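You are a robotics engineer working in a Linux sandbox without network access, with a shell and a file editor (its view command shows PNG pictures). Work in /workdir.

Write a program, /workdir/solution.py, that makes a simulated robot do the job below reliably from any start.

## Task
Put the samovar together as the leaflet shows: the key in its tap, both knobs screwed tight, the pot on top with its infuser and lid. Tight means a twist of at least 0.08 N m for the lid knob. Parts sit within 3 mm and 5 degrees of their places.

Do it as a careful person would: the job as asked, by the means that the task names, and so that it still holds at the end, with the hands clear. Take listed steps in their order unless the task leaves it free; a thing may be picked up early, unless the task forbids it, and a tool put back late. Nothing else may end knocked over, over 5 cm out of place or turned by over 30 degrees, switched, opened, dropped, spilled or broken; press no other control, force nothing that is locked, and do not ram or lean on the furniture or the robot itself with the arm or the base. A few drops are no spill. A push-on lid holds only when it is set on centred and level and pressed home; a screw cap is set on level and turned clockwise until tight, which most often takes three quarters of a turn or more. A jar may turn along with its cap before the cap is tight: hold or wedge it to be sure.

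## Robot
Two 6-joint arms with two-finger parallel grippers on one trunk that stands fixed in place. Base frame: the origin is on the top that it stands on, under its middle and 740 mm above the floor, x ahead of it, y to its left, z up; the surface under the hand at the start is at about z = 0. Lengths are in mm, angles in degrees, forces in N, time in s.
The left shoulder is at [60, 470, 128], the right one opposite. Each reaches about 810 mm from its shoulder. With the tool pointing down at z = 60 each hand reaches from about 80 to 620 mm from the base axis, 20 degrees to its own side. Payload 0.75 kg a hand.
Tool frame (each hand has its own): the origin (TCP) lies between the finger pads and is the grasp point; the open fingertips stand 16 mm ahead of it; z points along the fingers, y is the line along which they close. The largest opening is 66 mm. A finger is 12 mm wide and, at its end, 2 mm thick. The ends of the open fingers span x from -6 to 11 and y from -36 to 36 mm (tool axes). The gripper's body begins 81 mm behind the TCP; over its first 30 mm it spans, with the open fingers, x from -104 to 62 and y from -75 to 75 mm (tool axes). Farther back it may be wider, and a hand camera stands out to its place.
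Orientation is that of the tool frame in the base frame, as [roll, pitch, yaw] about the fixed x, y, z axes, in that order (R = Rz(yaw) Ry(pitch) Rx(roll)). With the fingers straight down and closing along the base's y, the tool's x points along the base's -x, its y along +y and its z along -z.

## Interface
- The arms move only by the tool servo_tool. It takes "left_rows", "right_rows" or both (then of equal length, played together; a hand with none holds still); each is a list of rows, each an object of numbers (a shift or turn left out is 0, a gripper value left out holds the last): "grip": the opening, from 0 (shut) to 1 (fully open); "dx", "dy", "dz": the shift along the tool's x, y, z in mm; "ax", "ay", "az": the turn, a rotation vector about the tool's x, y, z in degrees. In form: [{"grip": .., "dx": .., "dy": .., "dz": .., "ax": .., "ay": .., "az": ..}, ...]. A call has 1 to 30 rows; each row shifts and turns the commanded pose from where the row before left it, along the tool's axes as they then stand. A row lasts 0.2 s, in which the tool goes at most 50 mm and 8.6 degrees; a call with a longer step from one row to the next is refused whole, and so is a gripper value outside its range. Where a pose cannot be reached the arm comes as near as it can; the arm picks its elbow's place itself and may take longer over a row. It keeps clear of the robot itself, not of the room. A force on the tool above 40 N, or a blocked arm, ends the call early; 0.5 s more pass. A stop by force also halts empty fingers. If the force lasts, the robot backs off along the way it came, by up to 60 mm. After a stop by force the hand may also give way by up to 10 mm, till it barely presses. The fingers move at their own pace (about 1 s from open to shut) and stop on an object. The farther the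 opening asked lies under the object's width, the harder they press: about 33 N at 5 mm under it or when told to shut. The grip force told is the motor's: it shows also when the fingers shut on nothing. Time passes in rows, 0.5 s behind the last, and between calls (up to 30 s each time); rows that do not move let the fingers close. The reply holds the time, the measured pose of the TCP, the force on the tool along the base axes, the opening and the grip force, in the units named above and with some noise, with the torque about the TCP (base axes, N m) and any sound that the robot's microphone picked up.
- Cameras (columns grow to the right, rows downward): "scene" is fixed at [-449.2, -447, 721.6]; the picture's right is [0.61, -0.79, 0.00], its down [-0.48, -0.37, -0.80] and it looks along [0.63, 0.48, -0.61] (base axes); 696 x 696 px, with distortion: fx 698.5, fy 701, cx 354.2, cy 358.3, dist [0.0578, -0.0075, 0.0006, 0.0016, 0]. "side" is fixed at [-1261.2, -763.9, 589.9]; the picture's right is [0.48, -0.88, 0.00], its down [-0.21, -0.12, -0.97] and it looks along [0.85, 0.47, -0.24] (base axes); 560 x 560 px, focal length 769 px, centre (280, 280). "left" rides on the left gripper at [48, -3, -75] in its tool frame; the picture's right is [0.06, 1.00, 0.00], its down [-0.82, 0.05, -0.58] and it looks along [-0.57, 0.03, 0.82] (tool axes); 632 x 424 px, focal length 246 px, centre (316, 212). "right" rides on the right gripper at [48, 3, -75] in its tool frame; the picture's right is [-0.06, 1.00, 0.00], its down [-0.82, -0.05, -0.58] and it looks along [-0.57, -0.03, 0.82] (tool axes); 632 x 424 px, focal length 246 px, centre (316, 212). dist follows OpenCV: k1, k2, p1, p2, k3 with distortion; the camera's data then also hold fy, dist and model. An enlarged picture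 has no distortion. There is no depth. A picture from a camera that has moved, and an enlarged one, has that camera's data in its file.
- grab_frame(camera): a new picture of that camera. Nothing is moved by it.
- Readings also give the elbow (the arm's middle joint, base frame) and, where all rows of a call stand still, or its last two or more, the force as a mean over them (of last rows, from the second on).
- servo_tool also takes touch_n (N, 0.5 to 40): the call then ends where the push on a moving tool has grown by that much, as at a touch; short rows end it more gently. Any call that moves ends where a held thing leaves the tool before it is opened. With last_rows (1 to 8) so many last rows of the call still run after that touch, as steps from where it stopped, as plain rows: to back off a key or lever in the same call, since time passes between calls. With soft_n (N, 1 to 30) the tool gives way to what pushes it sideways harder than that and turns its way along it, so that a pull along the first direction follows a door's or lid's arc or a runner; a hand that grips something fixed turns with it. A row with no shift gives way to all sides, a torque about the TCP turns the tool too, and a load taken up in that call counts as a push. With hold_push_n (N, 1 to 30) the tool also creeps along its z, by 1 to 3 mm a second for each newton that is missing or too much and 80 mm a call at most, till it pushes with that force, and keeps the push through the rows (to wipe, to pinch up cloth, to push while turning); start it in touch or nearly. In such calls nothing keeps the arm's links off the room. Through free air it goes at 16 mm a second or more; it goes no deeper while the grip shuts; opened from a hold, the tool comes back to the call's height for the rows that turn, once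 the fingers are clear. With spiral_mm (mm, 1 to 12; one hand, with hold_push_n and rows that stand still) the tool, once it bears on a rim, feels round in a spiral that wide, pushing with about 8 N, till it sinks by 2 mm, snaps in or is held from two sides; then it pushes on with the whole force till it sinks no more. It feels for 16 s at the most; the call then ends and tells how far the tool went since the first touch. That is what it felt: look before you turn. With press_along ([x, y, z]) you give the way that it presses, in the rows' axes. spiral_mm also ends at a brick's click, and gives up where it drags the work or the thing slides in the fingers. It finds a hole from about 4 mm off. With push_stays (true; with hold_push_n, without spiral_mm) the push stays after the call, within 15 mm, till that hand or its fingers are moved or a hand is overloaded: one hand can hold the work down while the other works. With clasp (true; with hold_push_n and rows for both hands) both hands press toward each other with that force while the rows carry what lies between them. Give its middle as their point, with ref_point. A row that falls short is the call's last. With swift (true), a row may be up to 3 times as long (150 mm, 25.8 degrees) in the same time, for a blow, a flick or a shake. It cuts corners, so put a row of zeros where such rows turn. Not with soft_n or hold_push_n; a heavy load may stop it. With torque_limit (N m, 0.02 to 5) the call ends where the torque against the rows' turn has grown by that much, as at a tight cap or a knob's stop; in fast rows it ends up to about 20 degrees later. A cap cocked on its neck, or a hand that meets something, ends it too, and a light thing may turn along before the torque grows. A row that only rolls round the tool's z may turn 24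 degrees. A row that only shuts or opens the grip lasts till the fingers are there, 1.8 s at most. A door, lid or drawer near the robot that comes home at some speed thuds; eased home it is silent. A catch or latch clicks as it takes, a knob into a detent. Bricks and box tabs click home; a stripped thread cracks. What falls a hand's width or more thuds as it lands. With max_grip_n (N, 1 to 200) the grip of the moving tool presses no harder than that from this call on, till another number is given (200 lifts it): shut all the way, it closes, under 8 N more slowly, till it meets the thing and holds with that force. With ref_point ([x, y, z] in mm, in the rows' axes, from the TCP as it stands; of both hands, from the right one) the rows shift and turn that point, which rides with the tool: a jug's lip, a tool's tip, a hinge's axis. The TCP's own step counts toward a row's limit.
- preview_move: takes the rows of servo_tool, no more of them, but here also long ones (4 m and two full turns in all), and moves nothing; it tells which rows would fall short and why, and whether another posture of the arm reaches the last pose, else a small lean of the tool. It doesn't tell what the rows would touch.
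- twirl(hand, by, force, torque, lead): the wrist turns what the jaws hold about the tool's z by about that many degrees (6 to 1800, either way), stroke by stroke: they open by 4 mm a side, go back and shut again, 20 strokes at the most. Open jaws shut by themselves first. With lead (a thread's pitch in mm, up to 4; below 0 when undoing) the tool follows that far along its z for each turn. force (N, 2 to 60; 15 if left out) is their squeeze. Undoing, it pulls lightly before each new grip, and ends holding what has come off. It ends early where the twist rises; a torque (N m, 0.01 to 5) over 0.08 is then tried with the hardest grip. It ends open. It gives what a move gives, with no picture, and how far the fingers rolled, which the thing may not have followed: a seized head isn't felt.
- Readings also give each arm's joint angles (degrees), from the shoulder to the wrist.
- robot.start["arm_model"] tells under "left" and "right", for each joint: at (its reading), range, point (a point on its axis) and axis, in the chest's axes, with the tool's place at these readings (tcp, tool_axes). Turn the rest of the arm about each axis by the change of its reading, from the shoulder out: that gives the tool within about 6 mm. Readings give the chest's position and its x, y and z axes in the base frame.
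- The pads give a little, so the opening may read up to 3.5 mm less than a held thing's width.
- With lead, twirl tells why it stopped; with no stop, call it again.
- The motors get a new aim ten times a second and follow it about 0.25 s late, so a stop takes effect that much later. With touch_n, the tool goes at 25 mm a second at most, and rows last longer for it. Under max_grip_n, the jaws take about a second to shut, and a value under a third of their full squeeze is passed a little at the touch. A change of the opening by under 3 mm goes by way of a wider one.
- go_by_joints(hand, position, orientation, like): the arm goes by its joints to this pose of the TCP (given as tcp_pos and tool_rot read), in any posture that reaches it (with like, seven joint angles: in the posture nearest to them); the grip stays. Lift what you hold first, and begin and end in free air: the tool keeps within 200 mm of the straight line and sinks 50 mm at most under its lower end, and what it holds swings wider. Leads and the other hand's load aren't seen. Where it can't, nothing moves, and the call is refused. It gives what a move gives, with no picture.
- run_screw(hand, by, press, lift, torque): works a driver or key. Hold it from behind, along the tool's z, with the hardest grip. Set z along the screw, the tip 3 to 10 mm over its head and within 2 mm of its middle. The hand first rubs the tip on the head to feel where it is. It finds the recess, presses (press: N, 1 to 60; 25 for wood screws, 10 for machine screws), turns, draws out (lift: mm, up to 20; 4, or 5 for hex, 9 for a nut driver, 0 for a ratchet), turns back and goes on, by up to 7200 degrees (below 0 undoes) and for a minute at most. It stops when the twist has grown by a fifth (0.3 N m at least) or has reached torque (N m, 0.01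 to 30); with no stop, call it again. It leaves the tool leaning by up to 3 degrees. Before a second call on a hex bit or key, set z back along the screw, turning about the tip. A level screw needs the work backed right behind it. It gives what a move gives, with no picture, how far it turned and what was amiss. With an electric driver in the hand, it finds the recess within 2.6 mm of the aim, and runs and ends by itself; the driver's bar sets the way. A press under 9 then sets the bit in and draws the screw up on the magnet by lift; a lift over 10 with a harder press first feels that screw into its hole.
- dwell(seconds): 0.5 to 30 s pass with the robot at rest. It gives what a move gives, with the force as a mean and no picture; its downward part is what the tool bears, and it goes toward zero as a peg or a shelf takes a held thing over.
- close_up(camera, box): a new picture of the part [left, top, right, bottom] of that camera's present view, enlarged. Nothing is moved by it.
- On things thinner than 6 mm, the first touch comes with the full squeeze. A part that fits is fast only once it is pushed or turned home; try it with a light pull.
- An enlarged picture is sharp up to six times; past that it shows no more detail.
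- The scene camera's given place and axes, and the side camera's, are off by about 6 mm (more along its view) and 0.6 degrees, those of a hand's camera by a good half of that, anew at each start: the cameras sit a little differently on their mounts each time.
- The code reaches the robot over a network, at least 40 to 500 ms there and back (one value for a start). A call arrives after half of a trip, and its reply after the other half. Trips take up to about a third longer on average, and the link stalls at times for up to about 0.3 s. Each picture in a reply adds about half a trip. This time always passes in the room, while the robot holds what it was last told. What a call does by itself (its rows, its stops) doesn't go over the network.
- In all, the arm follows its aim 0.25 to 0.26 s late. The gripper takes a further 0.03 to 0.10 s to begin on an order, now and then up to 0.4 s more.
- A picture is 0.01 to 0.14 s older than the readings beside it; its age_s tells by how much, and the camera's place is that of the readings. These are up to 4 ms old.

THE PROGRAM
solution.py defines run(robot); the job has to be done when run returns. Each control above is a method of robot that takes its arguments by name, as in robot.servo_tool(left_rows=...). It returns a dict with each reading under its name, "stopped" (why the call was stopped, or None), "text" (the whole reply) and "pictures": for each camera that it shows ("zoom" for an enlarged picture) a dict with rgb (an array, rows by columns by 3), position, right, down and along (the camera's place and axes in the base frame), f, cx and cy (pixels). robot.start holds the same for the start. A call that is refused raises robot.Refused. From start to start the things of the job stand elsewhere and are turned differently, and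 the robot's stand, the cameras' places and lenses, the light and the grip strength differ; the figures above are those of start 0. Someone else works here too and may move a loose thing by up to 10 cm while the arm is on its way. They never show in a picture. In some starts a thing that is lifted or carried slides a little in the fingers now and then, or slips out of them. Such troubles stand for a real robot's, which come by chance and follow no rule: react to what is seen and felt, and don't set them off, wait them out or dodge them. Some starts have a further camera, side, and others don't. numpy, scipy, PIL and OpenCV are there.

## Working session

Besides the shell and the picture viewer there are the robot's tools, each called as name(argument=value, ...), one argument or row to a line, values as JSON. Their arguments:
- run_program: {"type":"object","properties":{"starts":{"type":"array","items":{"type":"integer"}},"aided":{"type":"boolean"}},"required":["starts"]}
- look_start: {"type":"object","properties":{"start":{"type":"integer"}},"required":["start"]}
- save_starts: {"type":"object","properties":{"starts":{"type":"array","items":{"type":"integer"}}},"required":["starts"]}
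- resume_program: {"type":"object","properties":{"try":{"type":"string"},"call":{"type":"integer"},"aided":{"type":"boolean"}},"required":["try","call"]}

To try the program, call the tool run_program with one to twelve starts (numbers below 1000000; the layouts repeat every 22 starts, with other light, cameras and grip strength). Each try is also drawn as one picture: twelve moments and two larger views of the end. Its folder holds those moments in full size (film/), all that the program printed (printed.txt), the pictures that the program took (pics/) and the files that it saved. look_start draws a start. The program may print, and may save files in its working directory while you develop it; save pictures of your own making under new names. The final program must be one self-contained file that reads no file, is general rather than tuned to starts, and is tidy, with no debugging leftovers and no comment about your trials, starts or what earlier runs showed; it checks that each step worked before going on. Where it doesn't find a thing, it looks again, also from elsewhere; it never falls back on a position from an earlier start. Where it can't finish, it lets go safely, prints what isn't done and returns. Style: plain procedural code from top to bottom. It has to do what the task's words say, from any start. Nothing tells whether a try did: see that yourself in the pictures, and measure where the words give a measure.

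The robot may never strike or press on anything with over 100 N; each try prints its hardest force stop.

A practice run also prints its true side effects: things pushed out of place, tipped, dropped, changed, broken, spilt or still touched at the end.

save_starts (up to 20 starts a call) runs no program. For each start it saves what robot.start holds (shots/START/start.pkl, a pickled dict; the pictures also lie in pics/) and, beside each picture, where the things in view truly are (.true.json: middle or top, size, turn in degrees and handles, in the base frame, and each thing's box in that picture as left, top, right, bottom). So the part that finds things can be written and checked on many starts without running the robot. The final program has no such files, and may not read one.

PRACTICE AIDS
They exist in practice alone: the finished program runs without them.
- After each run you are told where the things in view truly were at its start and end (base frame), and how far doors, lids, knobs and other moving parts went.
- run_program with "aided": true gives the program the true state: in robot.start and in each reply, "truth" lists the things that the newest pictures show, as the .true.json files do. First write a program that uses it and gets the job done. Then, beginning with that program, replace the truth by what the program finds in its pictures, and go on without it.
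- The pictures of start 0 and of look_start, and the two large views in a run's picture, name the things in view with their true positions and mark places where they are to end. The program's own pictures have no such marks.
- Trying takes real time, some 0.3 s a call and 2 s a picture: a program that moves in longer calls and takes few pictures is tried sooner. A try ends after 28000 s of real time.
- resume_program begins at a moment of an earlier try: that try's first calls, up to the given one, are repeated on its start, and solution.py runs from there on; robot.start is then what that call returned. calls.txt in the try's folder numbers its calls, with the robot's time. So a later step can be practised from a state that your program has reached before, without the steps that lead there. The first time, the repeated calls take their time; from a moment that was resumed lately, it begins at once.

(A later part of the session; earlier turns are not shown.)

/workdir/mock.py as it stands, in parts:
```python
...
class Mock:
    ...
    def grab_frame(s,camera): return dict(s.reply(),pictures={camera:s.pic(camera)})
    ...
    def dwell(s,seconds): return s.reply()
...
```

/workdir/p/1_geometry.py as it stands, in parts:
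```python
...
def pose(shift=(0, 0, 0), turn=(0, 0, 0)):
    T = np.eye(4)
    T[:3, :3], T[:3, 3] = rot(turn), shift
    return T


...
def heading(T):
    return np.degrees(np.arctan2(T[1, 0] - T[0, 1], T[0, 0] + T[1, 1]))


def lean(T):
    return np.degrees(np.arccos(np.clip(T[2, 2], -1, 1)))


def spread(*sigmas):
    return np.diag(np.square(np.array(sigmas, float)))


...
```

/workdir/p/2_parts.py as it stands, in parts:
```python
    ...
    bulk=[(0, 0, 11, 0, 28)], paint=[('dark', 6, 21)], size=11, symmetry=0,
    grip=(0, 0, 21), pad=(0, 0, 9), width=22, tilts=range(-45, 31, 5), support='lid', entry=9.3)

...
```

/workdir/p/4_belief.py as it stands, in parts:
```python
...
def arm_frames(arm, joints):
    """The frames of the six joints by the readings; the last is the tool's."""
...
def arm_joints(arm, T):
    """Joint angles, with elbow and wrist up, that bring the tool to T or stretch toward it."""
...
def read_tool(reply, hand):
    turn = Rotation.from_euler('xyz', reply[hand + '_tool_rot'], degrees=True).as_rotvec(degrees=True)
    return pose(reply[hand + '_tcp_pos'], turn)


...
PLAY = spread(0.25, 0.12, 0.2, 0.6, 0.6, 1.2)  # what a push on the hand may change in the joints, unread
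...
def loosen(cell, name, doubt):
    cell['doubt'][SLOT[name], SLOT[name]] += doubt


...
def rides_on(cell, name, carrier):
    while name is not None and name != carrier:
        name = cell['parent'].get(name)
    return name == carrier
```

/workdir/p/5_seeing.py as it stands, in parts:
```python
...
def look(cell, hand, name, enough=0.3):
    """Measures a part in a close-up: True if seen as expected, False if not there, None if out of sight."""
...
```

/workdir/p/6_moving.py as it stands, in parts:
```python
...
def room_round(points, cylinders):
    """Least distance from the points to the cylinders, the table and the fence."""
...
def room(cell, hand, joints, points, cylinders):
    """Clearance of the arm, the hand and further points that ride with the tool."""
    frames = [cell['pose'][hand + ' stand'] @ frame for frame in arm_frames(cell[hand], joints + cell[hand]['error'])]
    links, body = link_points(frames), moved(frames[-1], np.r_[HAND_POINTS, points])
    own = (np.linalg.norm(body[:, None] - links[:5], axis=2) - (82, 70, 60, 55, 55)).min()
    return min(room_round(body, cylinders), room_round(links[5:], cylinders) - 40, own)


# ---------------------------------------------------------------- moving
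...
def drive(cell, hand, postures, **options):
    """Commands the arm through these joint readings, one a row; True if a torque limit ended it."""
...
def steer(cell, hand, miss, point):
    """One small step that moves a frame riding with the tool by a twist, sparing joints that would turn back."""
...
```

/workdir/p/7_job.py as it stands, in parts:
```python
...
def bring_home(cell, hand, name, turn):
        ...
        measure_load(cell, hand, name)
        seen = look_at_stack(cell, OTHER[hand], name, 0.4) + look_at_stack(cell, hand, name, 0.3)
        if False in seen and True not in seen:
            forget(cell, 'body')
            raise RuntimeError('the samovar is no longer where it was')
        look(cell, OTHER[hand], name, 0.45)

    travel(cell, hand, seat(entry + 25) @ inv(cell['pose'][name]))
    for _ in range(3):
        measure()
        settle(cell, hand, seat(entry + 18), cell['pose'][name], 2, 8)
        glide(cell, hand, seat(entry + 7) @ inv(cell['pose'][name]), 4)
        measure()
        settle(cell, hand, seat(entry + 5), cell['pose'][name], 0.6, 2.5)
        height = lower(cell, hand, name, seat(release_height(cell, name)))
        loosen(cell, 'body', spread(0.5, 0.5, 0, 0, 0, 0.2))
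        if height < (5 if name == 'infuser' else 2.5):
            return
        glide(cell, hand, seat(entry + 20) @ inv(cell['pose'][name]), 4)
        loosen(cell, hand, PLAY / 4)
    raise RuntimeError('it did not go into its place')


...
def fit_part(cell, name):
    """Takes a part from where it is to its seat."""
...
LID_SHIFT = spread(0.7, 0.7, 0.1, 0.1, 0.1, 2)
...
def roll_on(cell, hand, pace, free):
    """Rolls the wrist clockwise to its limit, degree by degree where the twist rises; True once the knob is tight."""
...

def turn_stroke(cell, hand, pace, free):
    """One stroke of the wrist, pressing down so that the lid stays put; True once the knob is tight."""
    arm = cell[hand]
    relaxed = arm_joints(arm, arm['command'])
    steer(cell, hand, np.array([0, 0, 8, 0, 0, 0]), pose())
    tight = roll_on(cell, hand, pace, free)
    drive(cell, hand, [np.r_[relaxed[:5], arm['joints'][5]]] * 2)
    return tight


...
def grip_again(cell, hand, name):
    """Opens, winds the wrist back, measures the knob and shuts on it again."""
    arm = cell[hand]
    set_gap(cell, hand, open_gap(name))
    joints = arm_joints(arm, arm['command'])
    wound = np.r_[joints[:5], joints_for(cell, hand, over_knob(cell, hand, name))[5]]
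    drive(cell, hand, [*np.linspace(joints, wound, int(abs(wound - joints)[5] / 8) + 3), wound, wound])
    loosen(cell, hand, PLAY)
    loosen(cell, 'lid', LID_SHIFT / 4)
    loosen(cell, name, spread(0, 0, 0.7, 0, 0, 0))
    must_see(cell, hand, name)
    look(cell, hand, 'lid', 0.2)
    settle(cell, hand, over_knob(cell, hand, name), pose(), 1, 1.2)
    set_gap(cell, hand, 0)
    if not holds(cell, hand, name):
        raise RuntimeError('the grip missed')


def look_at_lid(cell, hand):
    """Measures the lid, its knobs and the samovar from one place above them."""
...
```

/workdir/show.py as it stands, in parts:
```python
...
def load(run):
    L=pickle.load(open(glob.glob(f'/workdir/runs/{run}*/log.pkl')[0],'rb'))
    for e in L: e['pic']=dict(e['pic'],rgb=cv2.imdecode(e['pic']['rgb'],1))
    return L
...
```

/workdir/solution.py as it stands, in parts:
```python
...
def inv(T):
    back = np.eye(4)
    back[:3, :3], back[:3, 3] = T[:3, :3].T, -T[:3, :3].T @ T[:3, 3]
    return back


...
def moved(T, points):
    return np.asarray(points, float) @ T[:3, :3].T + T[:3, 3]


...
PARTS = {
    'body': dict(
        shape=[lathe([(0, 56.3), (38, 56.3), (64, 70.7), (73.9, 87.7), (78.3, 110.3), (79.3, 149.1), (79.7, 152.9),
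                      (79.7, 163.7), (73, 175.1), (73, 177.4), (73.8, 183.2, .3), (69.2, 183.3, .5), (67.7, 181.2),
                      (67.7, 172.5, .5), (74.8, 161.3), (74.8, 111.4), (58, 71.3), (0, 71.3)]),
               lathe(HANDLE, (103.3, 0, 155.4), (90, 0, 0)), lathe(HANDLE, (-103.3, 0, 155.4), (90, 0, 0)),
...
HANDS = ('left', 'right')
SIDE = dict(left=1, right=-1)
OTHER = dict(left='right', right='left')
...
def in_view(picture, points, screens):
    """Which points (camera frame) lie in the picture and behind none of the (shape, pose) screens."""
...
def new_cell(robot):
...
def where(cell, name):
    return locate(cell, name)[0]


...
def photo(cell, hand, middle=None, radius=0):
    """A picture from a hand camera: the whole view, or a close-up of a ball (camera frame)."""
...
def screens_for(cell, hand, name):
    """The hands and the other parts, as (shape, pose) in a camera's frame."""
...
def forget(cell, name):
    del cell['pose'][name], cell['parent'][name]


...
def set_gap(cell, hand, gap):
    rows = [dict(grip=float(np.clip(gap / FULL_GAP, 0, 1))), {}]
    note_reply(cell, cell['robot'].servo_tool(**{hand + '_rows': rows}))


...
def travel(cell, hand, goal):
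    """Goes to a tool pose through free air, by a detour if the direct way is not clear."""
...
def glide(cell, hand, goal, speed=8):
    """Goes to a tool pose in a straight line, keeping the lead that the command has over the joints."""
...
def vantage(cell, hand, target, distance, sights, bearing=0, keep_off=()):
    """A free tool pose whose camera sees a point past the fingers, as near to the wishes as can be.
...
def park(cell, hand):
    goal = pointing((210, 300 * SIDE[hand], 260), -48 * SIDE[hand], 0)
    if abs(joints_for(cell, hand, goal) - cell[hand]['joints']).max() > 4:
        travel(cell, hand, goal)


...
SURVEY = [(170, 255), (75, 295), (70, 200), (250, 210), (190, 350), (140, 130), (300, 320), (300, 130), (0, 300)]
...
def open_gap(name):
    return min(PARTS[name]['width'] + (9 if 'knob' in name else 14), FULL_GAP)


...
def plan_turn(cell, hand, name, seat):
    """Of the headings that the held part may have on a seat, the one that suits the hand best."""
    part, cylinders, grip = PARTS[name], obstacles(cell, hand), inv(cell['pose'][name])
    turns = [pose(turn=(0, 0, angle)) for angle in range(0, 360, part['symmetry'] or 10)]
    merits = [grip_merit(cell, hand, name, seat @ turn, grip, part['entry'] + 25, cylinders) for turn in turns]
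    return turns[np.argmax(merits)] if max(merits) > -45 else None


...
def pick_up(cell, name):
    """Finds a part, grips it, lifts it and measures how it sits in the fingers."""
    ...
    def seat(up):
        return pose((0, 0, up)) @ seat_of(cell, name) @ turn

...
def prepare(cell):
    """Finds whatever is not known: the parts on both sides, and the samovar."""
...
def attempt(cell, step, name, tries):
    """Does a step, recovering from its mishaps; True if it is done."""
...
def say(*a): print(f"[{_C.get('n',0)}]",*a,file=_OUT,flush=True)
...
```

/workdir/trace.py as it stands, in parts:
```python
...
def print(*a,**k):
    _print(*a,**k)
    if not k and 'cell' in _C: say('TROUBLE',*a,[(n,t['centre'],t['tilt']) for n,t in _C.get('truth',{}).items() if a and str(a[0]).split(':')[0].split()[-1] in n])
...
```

```bash
cd /workdir && python - <<'E'
import re
def sub(f,a,b):
    s=open(f).read(); assert s.count(a)==1,(f,a,s.count(a)); open(f,'w').write(s.replace(a,b))
J='p/7_job.py'
sub(J,'''def turn_stroke(cell, hand, pace, free):
    """One stroke of the wrist, pressing down so that the lid stays put; True once the knob is tight."""
    arm = cell[hand]
    relaxed = arm_joints(arm, arm['command'])
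    steer(cell, hand, np.array([0, 0, 8, 0, 0, 0]), pose())
    tight = roll_on(cell, hand, pace, free)
    drive(cell, hand, [np.r_[relaxed[:5], arm['joints'][5]]] * 2)
    return tight
''','''def bear_down(cell, hand, depth):
    """Commands the tool to this depth under where it is, which makes the soft arm press."""
    arm = cell[hand]
    lowered = pose((0, 0, read_tool(cell['reply'], hand)[2, 3] - depth - arm['command'][2, 3])) @ arm['command']
    drive(cell, hand, [np.r_[arm_joints(arm, lowered)[:5], arm['joints'][5]]] * 3)


def turn_stroke(cell, hand, pace, free):
    """One stroke of the wrist, pressing down so that the lid stays put; True once the knob is tight."""
    bear_down(cell, hand, 9)
    tight = roll_on(cell, hand, pace, free)
    bear_down(cell, hand, -2)
    return tight
''')
sub(J,'''    loosen(cell, hand, PLAY)
    loosen(cell, 'lid', LID_SHIFT)
    for name in ('body', 'tap', 'lid', 'left knob', 'right knob'):
        if rides_on(cell, name, 'body'):
            look(cell, hand, name, 0.25)
''','''    loosen(cell, hand, PLAY)
    loosen(cell, 'lid', 2 * LID_SHIFT + spread(0, 0, 1, 1, 1, 4))
    for name in ('body', 'tap', 'left knob', 'right knob', 'lid'):
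        if rides_on(cell, name, 'body'):
            look(cell, hand, name, 0.25)
''')
sub(J,'''    for _ in range(3):
        if abs(heading(cell['pose'][name])) < 2.2:
            return
''','''    for _ in range(3):
        if lean(cell['pose'][name]) > 3 or cell['parent'][name] != 'body':
            fit_part(cell, name)
            look_at_lid(cell, hand)
        if abs(heading(cell['pose'][name])) < 2.2:
            return
''')
sub('p/2_parts.py',"grip=(0, 0, 21), pad=(0, 0, 9), width=22","grip=(0, 0, 21), pad=(2, 0, 11), width=22")
sub('p/6_moving.py','''    own = (np.linalg.norm(body[:, None] - links[:5], axis=2) - (82, 70, 60, 55, 55)).min()
    return min(room_round(body, cylinders), room_round(links[5:], cylinders) - 40, own)
''','''    own = (np.linalg.norm(body[:, None] - links[:5], axis=2) - (82, 70, 60, 55, 55)).min()
    foot = np.linalg.norm(arm_frames(cell[hand], joints)[-1][:2, 3] - cell[hand]['shoulder'][:2]) - 110
    return min(room_round(body, cylinders), room_round(links[5:], cylinders) - 40, own, foot)
''')
E
python -c "
import json;T=json.load(open('/workdir/shots/3/pics/000_scene.true.json')) if __import__('os').path.exists('/workdir/shots/3/pics/000_scene.true.json') else None; print(str(T)[:700])"; cat mock.py | head -120; cat build.sh
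```

```text
{'time_s': 0.0, 'things': [{'name': 'brass samovar', 'centre': [199.0, 10.0, 92.0], 'size': [223.0, 231.0, 183.0], 'yaw': -84.0, 'tilt': 0, 'foot_top_z': [0.0, 183.0], 'box': [331, 284, 478, 446]}, {'name': 'tap key', 'centre': [45.0, 218.0, 38.0], 'size': [34.0, 20.0, 59.0], 'yaw': -82.0, 'tilt': 0, 'foot_top_z': [8.0, 67.0], 'box': [217, 357, 232, 380]}, {'name': 'samovar lid', 'centre': [186.0, 294.0, 26.0], 'size': [146.0, 146.0, 43.0], 'yaw': -82.0, 'tilt': 0, 'foot_top_z': [4.0, 47.0], 'box': [234, 303, 322, 357]}, {'name': 'samovar crown', 'centre': [92.0, -278.0, 24.0], 'size': [81.0, 81.0, 40.0], 'yaw': -89.0, 'tilt': 0, 'foot_top_z': [4.0, 44.0], 'box': [434, 534, 503, 600]}, {'nam
"""logic-only mock: perfect arm, fits from ground truth. usage: mock.py start [event:call_or_name ...]"""
import os,sys,pickle,glob,json,time
os.environ['OPENBLAS_NUM_THREADS']='1'
os.makedirs('/tmp/mock',exist_ok=True); os.chdir('/tmp/mock')
exec(compile(open('/workdir/solution.py').read(),'solution.py','exec'))
TN={'pot':'flowered samovar pot','pot lid':'china pot lid','crown':'samovar crown','infuser':'tea infuser','left knob':'lid knob','right knob':'lid knob','lid':'samovar lid','key':'tap key','body':'brass samovar'}
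S=int(sys.argv[1]); EV=[a.split(':') for a in sys.argv[2:]]
st=pickle.load(open(f'/workdir/shots/{S}/start.pkl','rb')); tr={}
for f in glob.glob(f'/workdir/shots/{S}/pics/*.true.json'):
    for t in json.load(open(f))['things']: tr[(t['name'],tuple(t['centre']))]=t
W={n:sorted([pose(t['centre'][:2]+[t['foot_top_z'][0]+.2*(n!='body')],(0,0,t['yaw']))@pose((0,35 if n=='body' else 0,0)) for t in tr.values() if t['name']==TN[n]],key=lambda T:T[1,3])[-1 if n=='left knob' else 0] for n in TN}
def tw(n): return W['body']@pose(PARTS['tap']['seat']) if n=='tap' else W[n]
def seats(n):
    return [pose(moved(tw(PARTS[n]['support']),PARTS[m]['seat'])) for m in (['left knob','right knob'] if 'knob' in n else [n])]
class Mock:
    class Refused(Exception): pass
    def __init__(s):
        s.start=st; s.cmd={h:read_tool(st,h) for h in HANDS}; s.T=dict(s.cmd); s.gap=dict(left=66.2,right=66.2); s.held={}; s.t=0; s.turn={}; s.q={}; s.n=0; s.pics=0
        s.mount={h:inv(s.T[h])@read_camera(st['pictures'][h]) for h in HANDS}
    def reply(s,stopped=None,f=0,tq=0.04,still=True):
        r=dict(stopped=stopped,text='',pictures={})
        for h in HANDS:
            r[h+'_tcp_pos']=s.T[h][:3,3].tolist(); r[h+'_tool_rot']=Rotation.from_matrix(s.T[h][:3,:3]).as_euler('xyz',degrees=True).tolist()
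            r[h+'_finger_gap']=s.gap[h]; r[h+'_gripper_force']=0; r[h+'_ft_force']=[0,0,f]; r[h+'_wrist_torque']=[0,0,tq]
            if still and not stopped: r[h+'_mean force']=[0,0,f]
        return r
    def pic(s,h):
        C=s.T[h]@s.mount[h]; s.pics+=1; s.cam=C
        return dict(st['pictures'][h],position=C[:3,3],right=C[:3,0],down=C[:3,1],along=C[:3,2],C=C)
    def grab_frame(s,camera): return dict(s.reply(),pictures={camera:s.pic(camera)})
    def close_up(s,camera,box):
        assert 0<=box[0]<box[2]<=632 and 0<=box[1]<box[3]<=424,box
        return dict(stopped=None,text='',pictures={'zoom':s.pic(camera)})
    def dwell(s,seconds): return s.reply()
    def servo_tool(s,**a):
        h='left' if 'left_rows' in a else 'right'; rows=a[h+'_rows']; assert 1<=len(rows)<=30; f=0; tq=.04; s.t+=.6; s.n+=1
        for k,row in enumerate(rows):
            d=np.array([row.get(c,0) for c in ('dx','dy','dz','ax','ay','az')]); s.t+=.2
            if np.linalg.norm(d[:3])>50 or np.linalg.norm(d[3:])>(24 if abs(d[:5]).max()<1e-9 else 8.6): raise s.Refused(f'step {d}')
            s.cmd[h]=twisted(s.cmd[h],d); A=_C['cell'][h]; qc=arm_joints(A,s.cmd[h]); s.q[h]=np.clip(s.q.get(h,qc),qc-SLACK/2,qc+SLACK/2); s.T[h]=arm_frames(A,s.q[h])[-1]
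            if 'grip' in row:
                g=row['grip']*66.3; s.t+=.6
                if h in s.held and g>s.gap[h]:
                    n=s.held.pop(h)[0]
                    if lean(W[n])<12 and W[n][2,3]<20: W[n]=pose((*W[n][:2,3],W[n][2,3] if n=='key' else 4.2),(0,0,heading(W[n])))
                    if n=='infuser' and W[n][2,3]>200: W[n][2,3]=seats(n)[0][2,3]
                if g<5 and h not in s.held:
                    for n in TN:
                        if n!='body':
                            p=moved(inv(W[n]),moved(s.T[h],PARTS[n]['pad'])); gp=PARTS[n]['grip']
                            if np.hypot(np.hypot(*p[:2])-abs(gp[1]),p[2]-gp[2])<(5 if lean(W[n])<20 else 30): s.held[h]=(n,inv(s.T[h])@W[n],W[n].copy())
                s.gap[h]=PARTS[s.held[h][0]]['width']-1 if h in s.held else g
            if h in s.held:
                n,G,W0=s.held[h]; P=s.T[h]@G
                on=[Q for Q in seats(n) if np.linalg.norm(P[:2,3]-Q[:2,3])<3]
                if 'knob' in n and on and P[2,3]<on[0][2,3]+5 and abs(d[5])>.5:
                    s.turn[n]=s.turn.get(n,0)+d[5]; tq=.04+max(0,s.turn[n]-1440)*.02
                    if 'torque_limit' in a and tq>.11: s.turn[n]-=4; W['lid']=W['lid']@pose(turn=(0,0,-1)); return s.reply('the torque grew by the amount asked')
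                if on:
                    low=on[0][2,3]+(3*('knob' in n)+11*(n=='infuser'))*max(0,1-s.turn.get(n,0)/1440)
                    if P[2,3]<low or s.turn.get(n): f=(low-P[2,3])*2; up=pose((0,0,low-P[2,3])); P=up@P; s.T[h]=up@s.T[h]
                W[n]=P
                for e in EV:
                    if e[1]==n and P[2,3]>W0[2,3]+70 and e[0] in('drop','side','flip','lose','slide'):
                        EV.remove(e)
                        if e[0]=='slide': s.held[h]=(n,pose((1,0,2),(0,5,0))@G,W0); break
                        del s.held[h]; s.gap[h]=0; r=PARTS[n]['size']
                        W[n]={'drop':pose((W0[0,3]+20,W0[1,3]-10*SIDE[h],4.2),(0,0,heading(W0)+30)),'lose':pose((0,0,-700)),
                              'side':pose((W0[0,3]+20,W0[1,3]-10*SIDE[h],4.2+r),(0,0,40))@pose(turn=(0,90,0)),'flip':pose((W0[0,3]+20,W0[1,3],44),(0,180,0))}[e[0]]
                        return s.reply('the held thing left the tool')
            for e in EV:
                if e[0]=='move' and np.linalg.norm(s.T[h][:3,3]-W[e[1]][:3,3])<(260 if e[1]=='body' else 130) and (e[1]!='body' or h in s.held):
                    EV.remove(e); M=pose((float(e[2]),float(e[3]),0))
                    for n in TN:
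                        if n==e[1] or (e[1]=='body' and W[n][2,3]>60 and n not in [x[0] for x in s.held.values()]): W[n]=M@W[n]
        return s.reply(None,f,tq,abs(d).max()<1e-6)
R=Mock()
def cands(shape): return [n for n in list(TN)+['tap'] if PARTS[n]['shape'][0] is shape[0]]
def fit(picture,shape,T,doubt,screens,search=None):
    if 'lines' in shape[0]: return np.zeros(6),doubt*.1,.9
    best=None
    for n in cands(shape):
        X=inv(picture['C'])@tw(n); sym=PARTS[n]['symmetry']
        k=np.arange(0,360,sym or 2); t=min((between(T,X@pose(turn=(0,0,a))) for a in k),key=lambda t:np.linalg.norm(t[3:]))
        if not sym: t[5]=0
        if best is None or np.linalg.norm(t[:3])<np.linalg.norm(best[:3]): best=t
    if np.linalg.norm(best[:3])>12 or np.linalg.norm(best[3:])>15: return np.zeros(6),doubt,.1
    Rm=np.linalg.inv(spread(.1,.1,.1,.1,.1,.1 if sym else 1e3)); left=np.linalg.inv(np.linalg.inv(doubt)+Rm)
    return left@Rm@best,left,.7
def likely_places(cell,hand,picture,name,floor):
    out=[]
    for n in cands(PARTS[name]['shape']):
        p=moved(inv(picture['C']),W[n][:3,3])
        if lean(W[n])<10 and W[n][2,3]<20 and in_view(picture,p[None],())[0] and np.linalg.norm(p)<250+3*PARTS[name]['size'] and all(np.linalg.norm(where(cell,o)[:3,3]-W[n][:3,3])>15 for o in parts_known(cell)): out.append(np.r_[W[n][:2,3],floor])
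    return out
def likely_headings(cell,hand,picture,name,search): return [heading(W[name])]
def rest_on_floor(*a): pass
if os.path.exists('/workdir/mock_extra.py'): exec(open('/workdir/mock_extra.py').read())
t=time.time(); run(R)
print('calls',R.n,'pics',R.pics,'sim',round(R.t),'cpu',round(time.time()-t),{n:(W[n][:3,3].round().tolist(),round(heading(W[n]))) for n in W},R.turn,R.held.keys(),EV)
#!/bin/bash
cd /workdir; cat p/[0-9]_*.py > solution.py; [ "$1" = final ] || cat trace.py >> solution.py; python -c "import ast;ast.parse(open('solution.py').read())"
```

```bash
cd /workdir && cat > drop_stat.py <<'E'

# ---- development only: where do dropped parts end?
_TN={'pot':'flowered samovar pot','pot lid':'china pot lid','crown':'samovar crown','infuser':'tea infuser','left knob':'lid knob','right knob':'lid knob','lid':'samovar lid','key':'tap key'}
def _nominal(cell,n): return where(cell,'body') if n=='body' else _nominal(cell,PARTS[n]['support'])@pose(PARTS[n]['seat'])
_SH=[]
def _keep(cell,hand,pic,tag,r=None):
    import copy
    _SH.append(dict(tag=tag,hand=hand,pic=dict(pic,rgb=cv2.imencode('.jpg',pic['rgb'],[1,97,cv2.IMWRITE_JPEG_SAMPLING_FACTOR,cv2.IMWRITE_JPEG_SAMPLING_FACTOR_444])[1]),cell=copy.deepcopy({k:v for k,v in cell.items() if k not in('robot','reply')}),truth=dict(_C['truth'])))
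def _run(robot):
    cell=new_cell(robot); rng=np.random.default_rng(int(abs(robot.start['left_tcp_pos'][0]*10+robot.start['right_tcp_pos'][1]*1000)))
    prepare(cell); dropped=[]
    for name,p in (('key',1),('lid',.3),('left knob',1),('right knob',1),('crown',.6),('pot',.8),('infuser',1),('pot lid',1)):
        try:
            if rng.uniform()>p and PARTS[name]['support'] in cell['pose']:
                fit_part(cell,name); continue
            pick_up(cell,name); hand=cell['parent'][name]; seat=_nominal(cell,name); turn=plan_turn(cell,hand,name,seat)
            real=drive; got=[]
            globals()['drive']=lambda c,h,ps,**k: got.extend(ps)
            try: travel(cell,hand,pose((0,0,PARTS[name]['entry']+25))@seat@turn@inv(cell['pose'][name]))
            finally: globals()['drive']=real
            k=int(rng.uniform(0,len(got)-2))+1; drive(cell,hand,got[:k]+[got[k-1]]); at=where(cell,name)[:3,3]
            set_gap(cell,hand,open_gap(name)); heard=[l for l in cell['reply']['text'].split('\n') if 'heard' in l]; forget(cell,name); cell['task']=None
            r=robot.dwell(seconds=4); heard+=[l for l in r['text'].split('\n') if 'heard' in l]
            glide(cell,hand,where(cell,hand)@pose((0,0,-30))); dropped.append(name)
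            say('DROP',name,k,len(got),at,heard); _C.setdefault('drops',[]).append((name,k,len(got),at.round().tolist(),heard))
        except (RuntimeError,robot.Refused) as e: say('TROUBLE',name,e); attempt(cell,lambda c,n:None,name,1)
    for hand in HANDS:
        park(cell,OTHER[hand])
        for x,y in SURVEY:
            goal=vantage(cell,hand,(x,y*SIDE[hand],0),250,(10,0,20,-10,30))
            if goal is not None:
                try: travel(cell,hand,goal)
                except RuntimeError: continue
                pic=photo(cell,hand); _keep(cell,hand,pic,'whole')
                view=inv(where(cell,hand+' camera'))
                for n,t in list(_C['truth'].items()):
                    c=moved(view,t['centre'])
                    if t['name'] in [_TN[d] for d in dropped] and t['tilt']>15 and np.linalg.norm(c)<300 and in_view(pic,c[None],screens_for(cell,hand,None))[0]:
                        _keep(cell,hand,photo(cell,hand,c,max(max(t['size'])/2+15,55)),n)
        park(cell,hand)
    robot.grab_frame(camera='scene')
    _pk.dump(dict(shots=_SH,drops=_C.get('drops'),truth=_C['truth']),open('drops.pkl','wb'))
E
./build.sh && cat drop_stat.py >> solution.py
```

```text
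(no output)
```

run_program(
  starts=[0,1,2,5,6,8,10,11,13,12],
  aided=true,
)

```text
start 0: the program ran to its end; ended at 650 s after 446 calls; force stops 0; side effects: none; picture: runs/022_start0/film.png
truly, at the start (base frame, mm): brass samovar middle [208.0, 15.0, 92.0], turned -90.0 degrees; tap key middle [74.0, 215.0, 38.0], turned -86.0 degrees; samovar lid middle [220.0, 279.0, 26.0], turned -86.0 degrees; samovar crown middle [93.0, -288.0, 24.0], turned -86.0 degrees; flowered samovar pot middle [253.0, -244.0, 44.0], turned -86.0 degrees; tea infuser middle [142.0, -191.0, 26.0], turned -86.0 degrees; china pot lid middle [183.0, -315.0, 21.0], turned -86.0 degrees; lid knob middle [82.0, 330.0, 18.0], turned -86.0 degrees; lid knob middle [85.0, 275.0, 18.0], turned -86.0 degrees; samovar leaflet middle [488.0, 320.0, 133.0], turned -104.0 degrees; green tray middle [170.0, 276.0, 15.0], turned -86.0 degrees; green tray middle [171.0, -248.0, 7.0], turned -86.0 degrees
truly, at the end (base frame, mm): brass samovar middle [208.0, 15.0, 92.0], turned -90.0 degrees; tap key middle [233.0, 130.0, 9.0], turned -78.0 degrees; samovar lid middle [245.0, 14.0, 198.0], turned -91.0 degrees; samovar crown middle [246.0, 14.0, 217.0], turned -26.0 degrees; flowered samovar pot middle [246.0, 14.0, 260.0], turned -90.0 degrees; tea infuser middle [580.0, -178.0, 25.0], turned -168.0 degrees; china pot lid middle [183.0, -315.0, 21.0], turned -86.0 degrees; lid knob middle [173.0, 209.0, 14.0], turned 157.0 degrees; lid knob middle [101.0, 146.0, 14.0], turned -56.0 degrees; green tray middle [171.0, -248.0, 7.0], turned -86.0 degrees; green tray middle [170.0, 276.0, 15.0], turned -87.0 degrees; samovar leaflet middle [488.0, 320.0,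 133.0], turned -104.0 degrees
^^^^^^^^^^^^^^^^^^
  File "solution.py", line 498, in where
    return locate(cell, name)[0]
           ~~~~~~^^^^^^^^^^^^
  File "solution.py", line 490, in locate
    parent, T, own = cell['parent'][name], cell['pose'][name], np.eye(6)
                     ~~~~~~~~~~~~~~^^^^^^
KeyError: 'infuser'

start 1: the program crashed; ended at 342 s after 229 calls; force stops 0; side effects: urn pot is still touched; picture: runs/022_start1/film.png
truly, at the start (base frame, mm): brass samovar middle [216.0, -2.0, 92.0], turned -90.0 degrees; tap key middle [52.0, 229.0, 38.0], turned -102.0 degrees; samovar lid middle [210.0, 250.0, 26.0], turned -102.0 degrees; samovar crown middle [112.0, -308.0, 24.0], turned -85.0 degrees; flowered samovar pot middle [270.0, -259.0, 44.0], turned -85.0 degrees; tea infuser middle [158.0, -210.0, 26.0], turned -85.0 degrees; china pot lid middle [203.0, -332.0, 21.0], turned -85.0 degrees; lid knob middle [91.0, 338.0, 18.0], turned -102.0 degrees; lid knob middle [80.0, 284.0, 18.0], turned -102.0 degrees; samovar leaflet middle [498.0, 278.0, 133.0], turned -95.0 degrees; green tray middle [188.0, -265.0, 7.0], turned -85.0 degrees; green tray middle [162.0, 261.0, 15.0], turned -102.0 degrees
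truly, at the end (base frame, mm): brass samovar middle [216.0, -2.0, 92.0], turned -90.0 degrees; tap key middle [95.0, 82.0, 30.0], turned -81.0 degrees; samovar lid middle [213.0, 247.0, 26.0], turned -102.0 degrees; samovar crown middle [112.0, -308.0, 24.0], turned -85.0 degrees; flowered samovar pot middle [267.0, -262.0, 82.0], turned -85.0 degrees; tea infuser middle [158.0, -210.0, 26.0], turned -85.0 degrees; china pot lid middle [203.0, -332.0, 21.0], turned -85.0 degrees; lid knob middle [114.0, 209.0, 18.0], turned 73.0 degrees; lid knob middle [139.0, 323.0, 18.0], turned -109.0 degrees; green tray middle [188.0, -265.0, 7.0], turned -85.0 degrees; green tray middle [161.0, 261.0, 15.0], turned -102.0 degrees; samovar leaflet middle [498.0, 278.0, 133.0], turned -95.0 degrees
: travel(cell,hand,pose((0,0,PARTS[name]['entry']+25))@seat@turn@inv(cell['pose'][name]))
                          ~~~~~~~~~~~~~~~~~~~~~~~~~~~~~~~~~~~~~~~~^~~~~
ValueError: matmul: Input operand 1 does not have enough dimensions (has 0, gufunc core with signature (n?,k),(k,m?)->(n?,m?) requires 1)

Traceback (most recent call last):
  File "solution.py", line 1654, in run
    try: _run(_Spy(robot))
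         ~~~~^^^^^^^^^^^^^
  File "solution.py", line 1676, in _run
    try: travel(cell,hand,pose((0,0,PARTS[name]['entry']+25))@seat@turn@inv(cell['pose'][name]))
                          ~~~~~~~~~~~~~~~~~~~~~~~~~~~~~~~~~~~~~~~~^~~~~
ValueError: matmul: Input operand 1 does not have enough dimensions (has 0, gufunc core with signature (n?,k),(k,m?)->(n?,m?) requires 1)

During handling of the above exception, another exception occurred:

Traceback (most recent call last):
  File "solution.py", line 1655, in run
    except Exception: say(_tb.format_exc()); print(_tb.format_exc()[-300:])
                                             ~~~~~^^^^^^^^^^^^^^^^^^^^^^^^^
  File "solution.py", line 1638, in print
    if not k and 'cell' in _C: say('TROUBLE',*a,[(n,t['centre'],t['tilt']) for n,t in _C.get('truth',{}).items() if a and str(a[0]).split(':')[0].split()[-1] in n])
                                                                                                                          ~~~~~~~~~~~~~~~~~~~~~~~~~~~~~~~^^^^
IndexError: list index out of range

start 2: the program ran to its end; ended at 510 s after 308 calls; force stops 0; side effects: none; picture: runs/022_start2/film.png
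truly, at the start (base frame, mm): brass samovar middle [200.0, 29.0, 92.0], turned -91.0 degrees; tap key middle [26.0, 221.0, 38.0], turned -87.0 degrees; samovar lid middle [173.0, 284.0, 26.0], turned -87.0 degrees; samovar crown middle [70.0, -275.0, 24.0], turned -85.0 degrees; flowered samovar pot middle [228.0, -229.0, 44.0], turned -85.0 degrees; tea infuser middle [117.0, -178.0, 26.0], turned -85.0 degrees; china pot lid middle [160.0, -301.0, 21.0], turned -85.0 degrees; lid knob middle [35.0, 337.0, 18.0], turned -87.0 degrees; lid knob middle [38.0, 282.0, 18.0], turned -87.0 degrees; samovar leaflet middle [495.0, 285.0, 133.0], turned -88.0 degrees; green tray middle [147.0, -234.0, 7.0], turned -85.0 degrees; green tray middle [123.0, 281.0, 15.0], turned -87.0 degrees
truly, at the end (base frame, mm): brass samovar middle [200.0, 29.0, 92.0], turned -91.0 degrees; tap key middle [107.0, 118.0, 9.0], turned -110.0 degrees; samovar lid middle [236.0, 28.0, 198.0], turned -92.0 degrees; samovar crown middle [241.0, -7.0, 220.0], turned -171.0 degrees; flowered samovar pot middle [228.0, -229.0, 44.0], turned -85.0 degrees; tea infuser middle [117.0, -178.0, 26.0], turned -85.0 degrees; china pot lid middle [160.0, -301.0, 21.0], turned -85.0 degrees; lid knob middle [73.0, 194.0, 15.0], turned -106.0 degrees; lid knob middle [103.0, 270.0, 18.0], turned -88.0 degrees; green tray middle [147.0, -234.0, 7.0], turned -85.0 degrees; green tray middle [123.0, 282.0, 15.0], turned -87.0 degrees; samovar leaflet middle [495.0, 285.0, 133.0], turned -88.0 degrees
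^^^^^^^^^^^^^^^^^^^^
  File "solution.py", line 498, in where
    return locate(cell, name)[0]
           ~~~~~~^^^^^^^^^^^^
  File "solution.py", line 490, in locate
    parent, T, own = cell['parent'][name], cell['pose'][name], np.eye(6)
                     ~~~~~~~~~~~~~~^^^^^^
KeyError: 'crown'

start 5: the program ran to its end; ended at 307 s after 180 calls; force stops 0; side effects: none; picture: runs/022_start5/film.png
truly, at the start (base frame, mm): brass samovar middle [202.0, 2.0, 92.0], turned -88.0 degrees; tap key middle [34.0, 212.0, 38.0], turned -92.0 degrees; samovar lid middle [186.0, 262.0, 26.0], turned -92.0 degrees; samovar crown middle [75.0, -297.0, 24.0], turned -90.0 degrees; flowered samovar pot middle [237.0, -264.0, 44.0], turned -90.0 degrees; tea infuser middle [131.0, -204.0, 26.0], turned -90.0 degrees; china pot lid middle [163.0, -331.0, 21.0], turned -90.0 degrees; lid knob middle [52.0, 327.0, 18.0], turned -92.0 degrees; lid knob middle [51.0, 272.0, 18.0], turned -92.0 degrees; green tray middle [155.0, -262.0, 7.0], turned -90.0 degrees; green tray middle [136.0, 264.0, 15.0], turned -92.0 degrees; samovar leaflet middle [491.0, 345.0, 133.0], turned -94.0 degrees
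truly, at the end (base frame, mm): brass samovar middle [202.0, 2.0, 92.0], turned -88.0 degrees; tap key middle [128.0, 64.0, 9.0], turned 158.0 degrees; samovar lid middle [375.0, 180.0, 28.0], turned 105.0 degrees; samovar crown middle [75.0, -297.0, 24.0], turned -90.0 degrees; flowered samovar pot middle [237.0, -264.0, 44.0], turned -90.0 degrees; tea infuser middle [131.0, -204.0, 26.0], turned -90.0 degrees; china pot lid middle [163.0, -331.0, 21.0], turned -90.0 degrees; lid knob middle [53.0, 330.0, 18.0], turned -92.0 degrees; lid knob middle [51.0, 275.0, 18.0], turned -92.0 degrees; green tray middle [136.0, 267.0, 15.0], turned -92.0 degrees; green tray middle [155.0, -262.0, 7.0], turned -90.0 degrees
^^^^^^^^^^^^^^^^^^^^^^
  File "solution.py", line 498, in where
    return locate(cell, name)[0]
           ~~~~~~^^^^^^^^^^^^
  File "solution.py", line 490, in locate
    parent, T, own = cell['parent'][name], cell['pose'][name], np.eye(6)
                     ~~~~~~~~~~~~~~^^^^^^
KeyError: 'lid'

start 6: the program crashed; ended at 515 s after 333 calls; force stops 0; side effects: urn pot is still touched; picture: runs/022_start6/film.png
truly, at the start (base frame, mm): brass samovar middle [228.0, -4.0, 92.0], turned -86.0 degrees; tap key middle [58.0, 245.0, 38.0], turned -93.0 degrees; samovar lid middle [210.0, 293.0, 26.0], turned -93.0 degrees; samovar crown middle [84.0, -299.0, 24.0], turned -89.0 degrees; flowered samovar pot middle [245.0, -262.0, 44.0], turned -89.0 degrees; tea infuser middle [137.0, -205.0, 26.0], turned -89.0 degrees; china pot lid middle [172.0, -330.0, 21.0], turned -89.0 degrees; lid knob middle [78.0, 359.0, 18.0], turned -93.0 degrees; lid knob middle [76.0, 304.0, 18.0], turned -93.0 degrees; green tray middle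 [160.0, 295.0, 15.0], turned -93.0 degrees; samovar leaflet middle [504.0, 339.0, 133.0], turned -89.0 degrees; green tray middle [163.0, -262.0, 7.0], turned -89.0 degrees
truly, at the end (base frame, mm): brass samovar middle [228.0, -4.0, 92.0], turned -86.0 degrees; tap key middle [148.0, -9.0, 110.0], turned 102.0 degrees; samovar lid middle [265.0, 0.0, 198.0], turned -86.0 degrees; samovar crown middle [89.0, -289.0, 24.0], turned -88.0 degrees; flowered samovar pot middle [241.0, -265.0, 84.0], turned -89.0 degrees; tea infuser middle [137.0, -205.0, 26.0], turned -89.0 degrees; china pot lid middle [172.0, -330.0, 21.0], turned -89.0 degrees; lid knob middle [132.0, -83.0, 14.0], turned 36.0 degrees; lid knob middle [79.0, 300.0, 18.0], turned -96.0 degrees; green tray middle [163.0, -262.0, 7.0], turned -89.0 degrees; green tray middle [160.0, 296.0, 15.0], turned -93.0 degrees; samovar leaflet middle [504.0, 339.0, 133.0], turned -89.0 degrees
: travel(cell,hand,pose((0,0,PARTS[name]['entry']+25))@seat@turn@inv(cell['pose'][name]))
                          ~~~~~~~~~~~~~~~~~~~~~~~~~~~~~~~~~~~~~~~~^~~~~
ValueError: matmul: Input operand 1 does not have enough dimensions (has 0, gufunc core with signature (n?,k),(k,m?)->(n?,m?) requires 1)

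Traceback (most recent call last):
  File "solution.py", line 1654, in run
    try: _run(_Spy(robot))
         ~~~~^^^^^^^^^^^^^
  File "solution.py", line 1676, in _run
    try: travel(cell,hand,pose((0,0,PARTS[name]['entry']+25))@seat@turn@inv(cell['pose'][name]))
                          ~~~~~~~~~~~~~~~~~~~~~~~~~~~~~~~~~~~~~~~~^~~~~
ValueError: matmul: Input operand 1 does not have enough dimensions (has 0, gufunc core with signature (n?,k),(k,m?)->(n?,m?) requires 1)

During handling of the above exception, another exception occurred:

Traceback (most recent call last):
  File "solution.py", line 1655, in run
    except Exception: say(_tb.format_exc()); print(_tb.format_exc()[-300:])
                                             ~~~~~^^^^^^^^^^^^^^^^^^^^^^^^^
  File "solution.py", line 1638, in print
    if not k and 'cell' in _C: say('TROUBLE',*a,[(n,t['centre'],t['tilt']) for n,t in _C.get('truth',{}).items() if a and str(a[0]).split(':')[0].split()[-1] in n])
                                                                                                                          ~~~~~~~~~~~~~~~~~~~~~~~~~~~~~~~^^^^
IndexError: list index out of range

start 8: the program crashed; ended at 600 s after 390 calls; force stops 0; side effects: urn infuser is still touched; picture: runs/022_start8/film.png
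truly, at the start (base frame, mm): brass samovar middle [201.0, 11.0, 92.0], turned -93.0 degrees; tap key middle [54.0, 208.0, 38.0], turned -93.0 degrees; samovar lid middle [206.0, 255.0, 26.0], turned -93.0 degrees; samovar crown middle [70.0, -274.0, 24.0], turned -96.0 degrees; flowered samovar pot middle [234.0, -258.0, 44.0], turned -96.0 degrees; tea infuser middle [134.0, -188.0, 26.0], turned -96.0 degrees; china pot lid middle [154.0, -316.0, 21.0], turned -96.0 degrees; lid knob middle [75.0, 322.0, 18.0], turned -93.0 degrees; lid knob middle [72.0, 267.0, 18.0], turned -93.0 degrees; samovar leaflet middle [520.0, 302.0, 133.0], turned -72.0 degrees; green tray middle [156.0, 257.0, 15.0], turned -93.0 degrees; green tray middle [153.0, -248.0, 7.0], turned -96.0 degrees
truly, at the end (base frame, mm): brass samovar middle [201.0, 11.0, 92.0], turned -93.0 degrees; tap key middle [153.0, -4.0, 9.0], turned 2.0 degrees; samovar lid middle [237.0, 9.0, 198.0], turned -93.0 degrees; samovar crown middle [237.0, 8.0, 217.0], turned -69.0 degrees; flowered samovar pot middle [438.0, -213.0, 40.0], turned 124.0 degrees; tea infuser middle [134.0, -189.0, 70.0], turned -95.0 degrees; china pot lid middle [154.0, -316.0, 21.0], turned -96.0 degrees; lid knob middle [94.0, -23.0, 10.0], turned 123.0 degrees; lid knob middle [147.0, 274.0, 14.0], turned -33.0 degrees; green tray middle [153.0, -248.0, 7.0], turned -96.0 degrees; green tray middle [157.0, 259.0, 15.0], turned -93.0 degrees; samovar leaflet middle [520.0, 302.0, 133.0], turned -72.0 degrees; trap nut middle [273.0, -140.0, -324.0], turned -90.0 degrees
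: travel(cell,hand,pose((0,0,PARTS[name]['entry']+25))@seat@turn@inv(cell['pose'][name]))
                          ~~~~~~~~~~~~~~~~~~~~~~~~~~~~~~~~~~~~~~~~^~~~~
ValueError: matmul: Input operand 1 does not have enough dimensions (has 0, gufunc core with signature (n?,k),(k,m?)->(n?,m?) requires 1)

Traceback (most recent call last):
  File "solution.py", line 1654, in run
    try: _run(_Spy(robot))
         ~~~~^^^^^^^^^^^^^
  File "solution.py", line 1676, in _run
    try: travel(cell,hand,pose((0,0,PARTS[name]['entry']+25))@seat@turn@inv(cell['pose'][name]))
                          ~~~~~~~~~~~~~~~~~~~~~~~~~~~~~~~~~~~~~~~~^~~~~
ValueError: matmul: Input operand 1 does not have enough dimensions (has 0, gufunc core with signature (n?,k),(k,m?)->(n?,m?) requires 1)

During handling of the above exception, another exception occurred:

Traceback (most recent call last):
  File "solution.py", line 1655, in run
    except Exception: say(_tb.format_exc()); print(_tb.format_exc()[-300:])
                                             ~~~~~^^^^^^^^^^^^^^^^^^^^^^^^^
  File "solution.py", line 1638, in print
    if not k and 'cell' in _C: say('TROUBLE',*a,[(n,t['centre'],t['tilt']) for n,t in _C.get('truth',{}).items() if a and str(a[0]).split(':')[0].split()[-1] in n])
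                                                                                                                          ~~~~~~~~~~~~~~~~~~~~~~~~~~~~~~~^^^^
IndexError: list index out of range

start 10: the program ran to its end; ended at 574 s after 330 calls; force stops 0; side effects: urn knob0 on the floor; picture: runs/022_start10/film.png
truly, at the start (base frame, mm): brass samovar middle [217.0, -11.0, 92.0], turned -91.0 degrees; tap key middle [72.0, 210.0, 38.0], turned -85.0 degrees; samovar lid middle [217.0, 277.0, 26.0], turned -85.0 degrees; samovar crown middle [78.0, -280.0, 24.0], turned -90.0 degrees; flowered samovar pot middle [240.0, -246.0, 44.0], turned -90.0 degrees; tea infuser middle [133.0, -187.0, 26.0], turned -90.0 degrees; china pot lid middle [166.0, -313.0, 21.0], turned -90.0 degrees; lid knob middle [77.0, 325.0, 18.0], turned -85.0 degrees; lid knob middle [82.0, 271.0, 18.0], turned -85.0 degrees; samovar leaflet middle [520.0, 252.0, 133.0], turned -85.0 degrees; green tray middle [158.0, -245.0, 7.0], turned -90.0 degrees; green tray middle [167.0, 272.0, 15.0], turned -85.0 degrees
truly, at the end (base frame, mm): brass samovar middle [217.0, -11.0, 92.0], turned -91.0 degrees; tap key middle [100.0, 226.0, 31.0], turned -147.0 degrees; samovar lid middle [254.0, -11.0, 198.0], turned -90.0 degrees; samovar crown middle [74.0, -201.0, 33.0], turned -99.0 degrees; flowered samovar pot middle [240.0, -246.0, 44.0], turned -90.0 degrees; tea infuser middle [135.0, -187.0, 26.0], turned -90.0 degrees; china pot lid middle [166.0, -313.0, 21.0], turned -90.0 degrees; lid knob middle [-466.0, 542.0, -729.0], turned 37.0 degrees; lid knob middle [180.0, 103.0, 10.0], turned 18.0 degrees; green tray middle [158.0, -245.0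, 7.0], turned -90.0 degrees; green tray middle [167.0, 275.0, 15.0], turned -86.0 degrees; samovar leaflet middle [520.0, 252.0, 133.0], turned -85.0 degrees
^^^^^^^^^^^^^^^^^^^^
  File "solution.py", line 498, in where
    return locate(cell, name)[0]
           ~~~~~~^^^^^^^^^^^^
  File "solution.py", line 490, in locate
    parent, T, own = cell['parent'][name], cell['pose'][name], np.eye(6)
                     ~~~~~~~~~~~~~~^^^^^^
KeyError: 'crown'

start 11: the program ran to its end; ended at 438 s after 281 calls; force stops 0; side effects: urn key on the floor; picture: runs/022_start11/film.png
truly, at the start (base frame, mm): brass samovar middle [198.0, 29.0, 92.0], turned -92.0 degrees; tap key middle [73.0, 219.0, 38.0], turned -83.0 degrees; samovar lid middle [216.0, 291.0, 26.0], turned -83.0 degrees; samovar crown middle [77.0, -289.0, 24.0], turned -91.0 degrees; flowered samovar pot middle [239.0, -259.0, 44.0], turned -91.0 degrees; tea infuser middle [133.0, -197.0, 26.0], turned -91.0 degrees; china pot lid middle [164.0, -324.0, 21.0], turned -91.0 degrees; lid knob middle [75.0, 335.0, 18.0], turned -83.0 degrees; lid knob middle [81.0, 280.0, 18.0], turned -83.0 degrees; samovar leaflet middle [495.0, 242.0, 133.0], turned -99.0 degrees; green tray middle [157.0, -256.0, 7.0], turned -91.0 degrees; green tray middle [166.0, 285.0, 15.0], turned -83.0 degrees
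truly, at the end (base frame, mm): brass samovar middle [198.0, 29.0, 92.0], turned -92.0 degrees; tap key middle [79.0, 429.0, -731.0], turned -168.0 degrees; samovar lid middle [234.0, 28.0, 198.0], turned -93.0 degrees; samovar crown middle [132.0, -5.0, 20.0], turned 55.0 degrees; flowered samovar pot middle [239.0, -259.0, 44.0], turned -91.0 degrees; tea infuser middle [133.0, -197.0, 26.0], turned -91.0 degrees; china pot lid middle [164.0, -324.0, 21.0], turned -91.0 degrees; lid knob middle [225.0, -64.0, 167.0], turned -4.0 degrees; lid knob middle [139.0, 236.0, 18.0], turned -90.0 degrees; green tray middle [157.0, -256.0, 7.0], turned -91.0 degrees; green tray middle [166.0, 286.0, 15.0], turned -83.0 degrees; samovar leaflet middle [495.0, 242.0, 133.0], turned -99.0 degrees
^^^^^^^^^^^^^^^^^^^^
  File "solution.py", line 498, in where
    return locate(cell, name)[0]
           ~~~~~~^^^^^^^^^^^^
  File "solution.py", line 490, in locate
    parent, T, own = cell['parent'][name], cell['pose'][name], np.eye(6)
                     ~~~~~~~~~~~~~~^^^^^^
KeyError: 'crown'

start 13: the program ran to its end; ended at 455 s after 300 calls; force stops 0; side effects: none; picture: runs/022_start13/film.png
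truly, at the start (base frame, mm): brass samovar middle [201.0, 33.0, 92.0], turned -87.0 degrees; tap key middle [25.0, 234.0, 38.0], turned -87.0 degrees; samovar lid middle [172.0, 296.0, 26.0], turned -87.0 degrees; samovar crown middle [109.0, -324.0, 24.0], turned -73.0 degrees; flowered samovar pot middle [255.0, -245.0, 44.0], turned -73.0 degrees; tea infuser middle [135.0, -219.0, 26.0], turned -73.0 degrees; china pot lid middle [203.0, -330.0, 21.0], turned -73.0 degrees; lid knob middle [34.0, 350.0, 18.0], turned -87.0 degrees; lid knob middle [37.0, 295.0, 18.0], turned -87.0 degrees; samovar leaflet middle [474.0, 308.0, 133.0], turned -90.0 degrees; green tray middle [122.0, 294.0, 15.0], turned -87.0 degrees; green tray middle [176.0, -267.0, 7.0], turned -73.0 degrees
truly, at the end (base frame, mm): brass samovar middle [201.0, 33.0, 92.0], turned -87.0 degrees; tap key middle [8.0, 251.0, 13.0], turned -32.0 degrees; samovar lid middle [238.0, 36.0, 198.0], turned -87.0 degrees; samovar crown middle [214.0, 8.0, 220.0], turned 84.0 degrees; flowered samovar pot middle [255.0, -245.0, 44.0], turned -73.0 degrees; tea infuser middle [135.0, -219.0, 26.0], turned -73.0 degrees; china pot lid middle [203.0, -330.0, 21.0], turned -73.0 degrees; lid knob middle [66.0, -180.0, 14.0], turned -43.0 degrees; lid knob middle [154.0, 140.0, 14.0], turned -60.0 degrees; green tray middle [176.0, -267.0, 7.0], turned -73.0 degrees; green tray middle [122.0, 296.0, 15.0], turned -88.0 degrees; samovar leaflet middle [474.0, 308.0, 133.0], turned -90.0 degrees
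^^^^^^^^^^^^^^^^^^^^
  File "solution.py", line 498, in where
    return locate(cell, name)[0]
           ~~~~~~^^^^^^^^^^^^
  File "solution.py", line 490, in locate
    parent, T, own = cell['parent'][name], cell['pose'][name], np.eye(6)
                     ~~~~~~~~~~~~~~^^^^^^
KeyError: 'crown'

start 12: the program ran to its end; ended at 480 s after 277 calls; force stops 0; side effects: none; picture: runs/022_start12/film.png
truly, at the start (base frame, mm): brass samovar middle [203.0, 32.0, 92.0], turned -87.0 degrees; tap key middle [41.0, 237.0, 38.0], turned -91.0 degrees; samovar lid middle [192.0, 290.0, 26.0], turned -91.0 degrees; samovar crown middle [83.0, -281.0, 24.0], turned -85.0 degrees; flowered samovar pot middle [241.0, -233.0, 44.0], turned -85.0 degrees; tea infuser middle [129.0, -183.0, 26.0], turned -85.0 degrees; china pot lid middle [173.0, -306.0, 21.0], turned -85.0 degrees; lid knob middle [58.0, 352.0, 18.0], turned -91.0 degrees; lid knob middle [57.0, 297.0, 18.0], turned -91.0 degrees; samovar leaflet middle [488.0, 336.0, 133.0], turned -87.0 degrees; green tray middle [142.0, 291.0, 15.0], turned -91.0 degrees; green tray middle [159.0, -239.0, 7.0], turned -85.0 degrees
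truly, at the end (base frame, mm): brass samovar middle [203.0, 32.0, 92.0], turned -87.0 degrees; tap key middle [5.0, 125.0, 9.0], turned 39.0 degrees; samovar lid middle [239.0, 34.0, 198.0], turned -88.0 degrees; samovar crown middle [194.0, -177.0, 24.0], turned -119.0 degrees; flowered samovar pot middle [246.0, -239.0, 44.0], turned -88.0 degrees; tea infuser middle [88.0, -170.0, 26.0], turned -121.0 degrees; china pot lid middle [173.0, -306.0, 21.0], turned -85.0 degrees; lid knob middle [216.0, 112.0, 15.0], turned -36.0 degrees; lid knob middle [239.0, 136.0, 10.0], turned -46.0 degrees; green tray middle [159.0, -239.0, 7.0], turned -85.0 degrees; green tray middle [142.0, 293.0, 15.0], turned -91.0 degrees; samovar leaflet middle [488.0, 336.0, 133.0], turned -87.0 degrees
^^^^^^^^^^^^^^^^^^^^
  File "solution.py", line 498, in where
    return locate(cell, name)[0]
           ~~~~~~^^^^^^^^^^^^
  File "solution.py", line 490, in locate
    parent, T, own = cell['parent'][name], cell['pose'][name], np.eye(6)
                     ~~~~~~~~~~~~~~^^^^^^
KeyError: 'crown'
```

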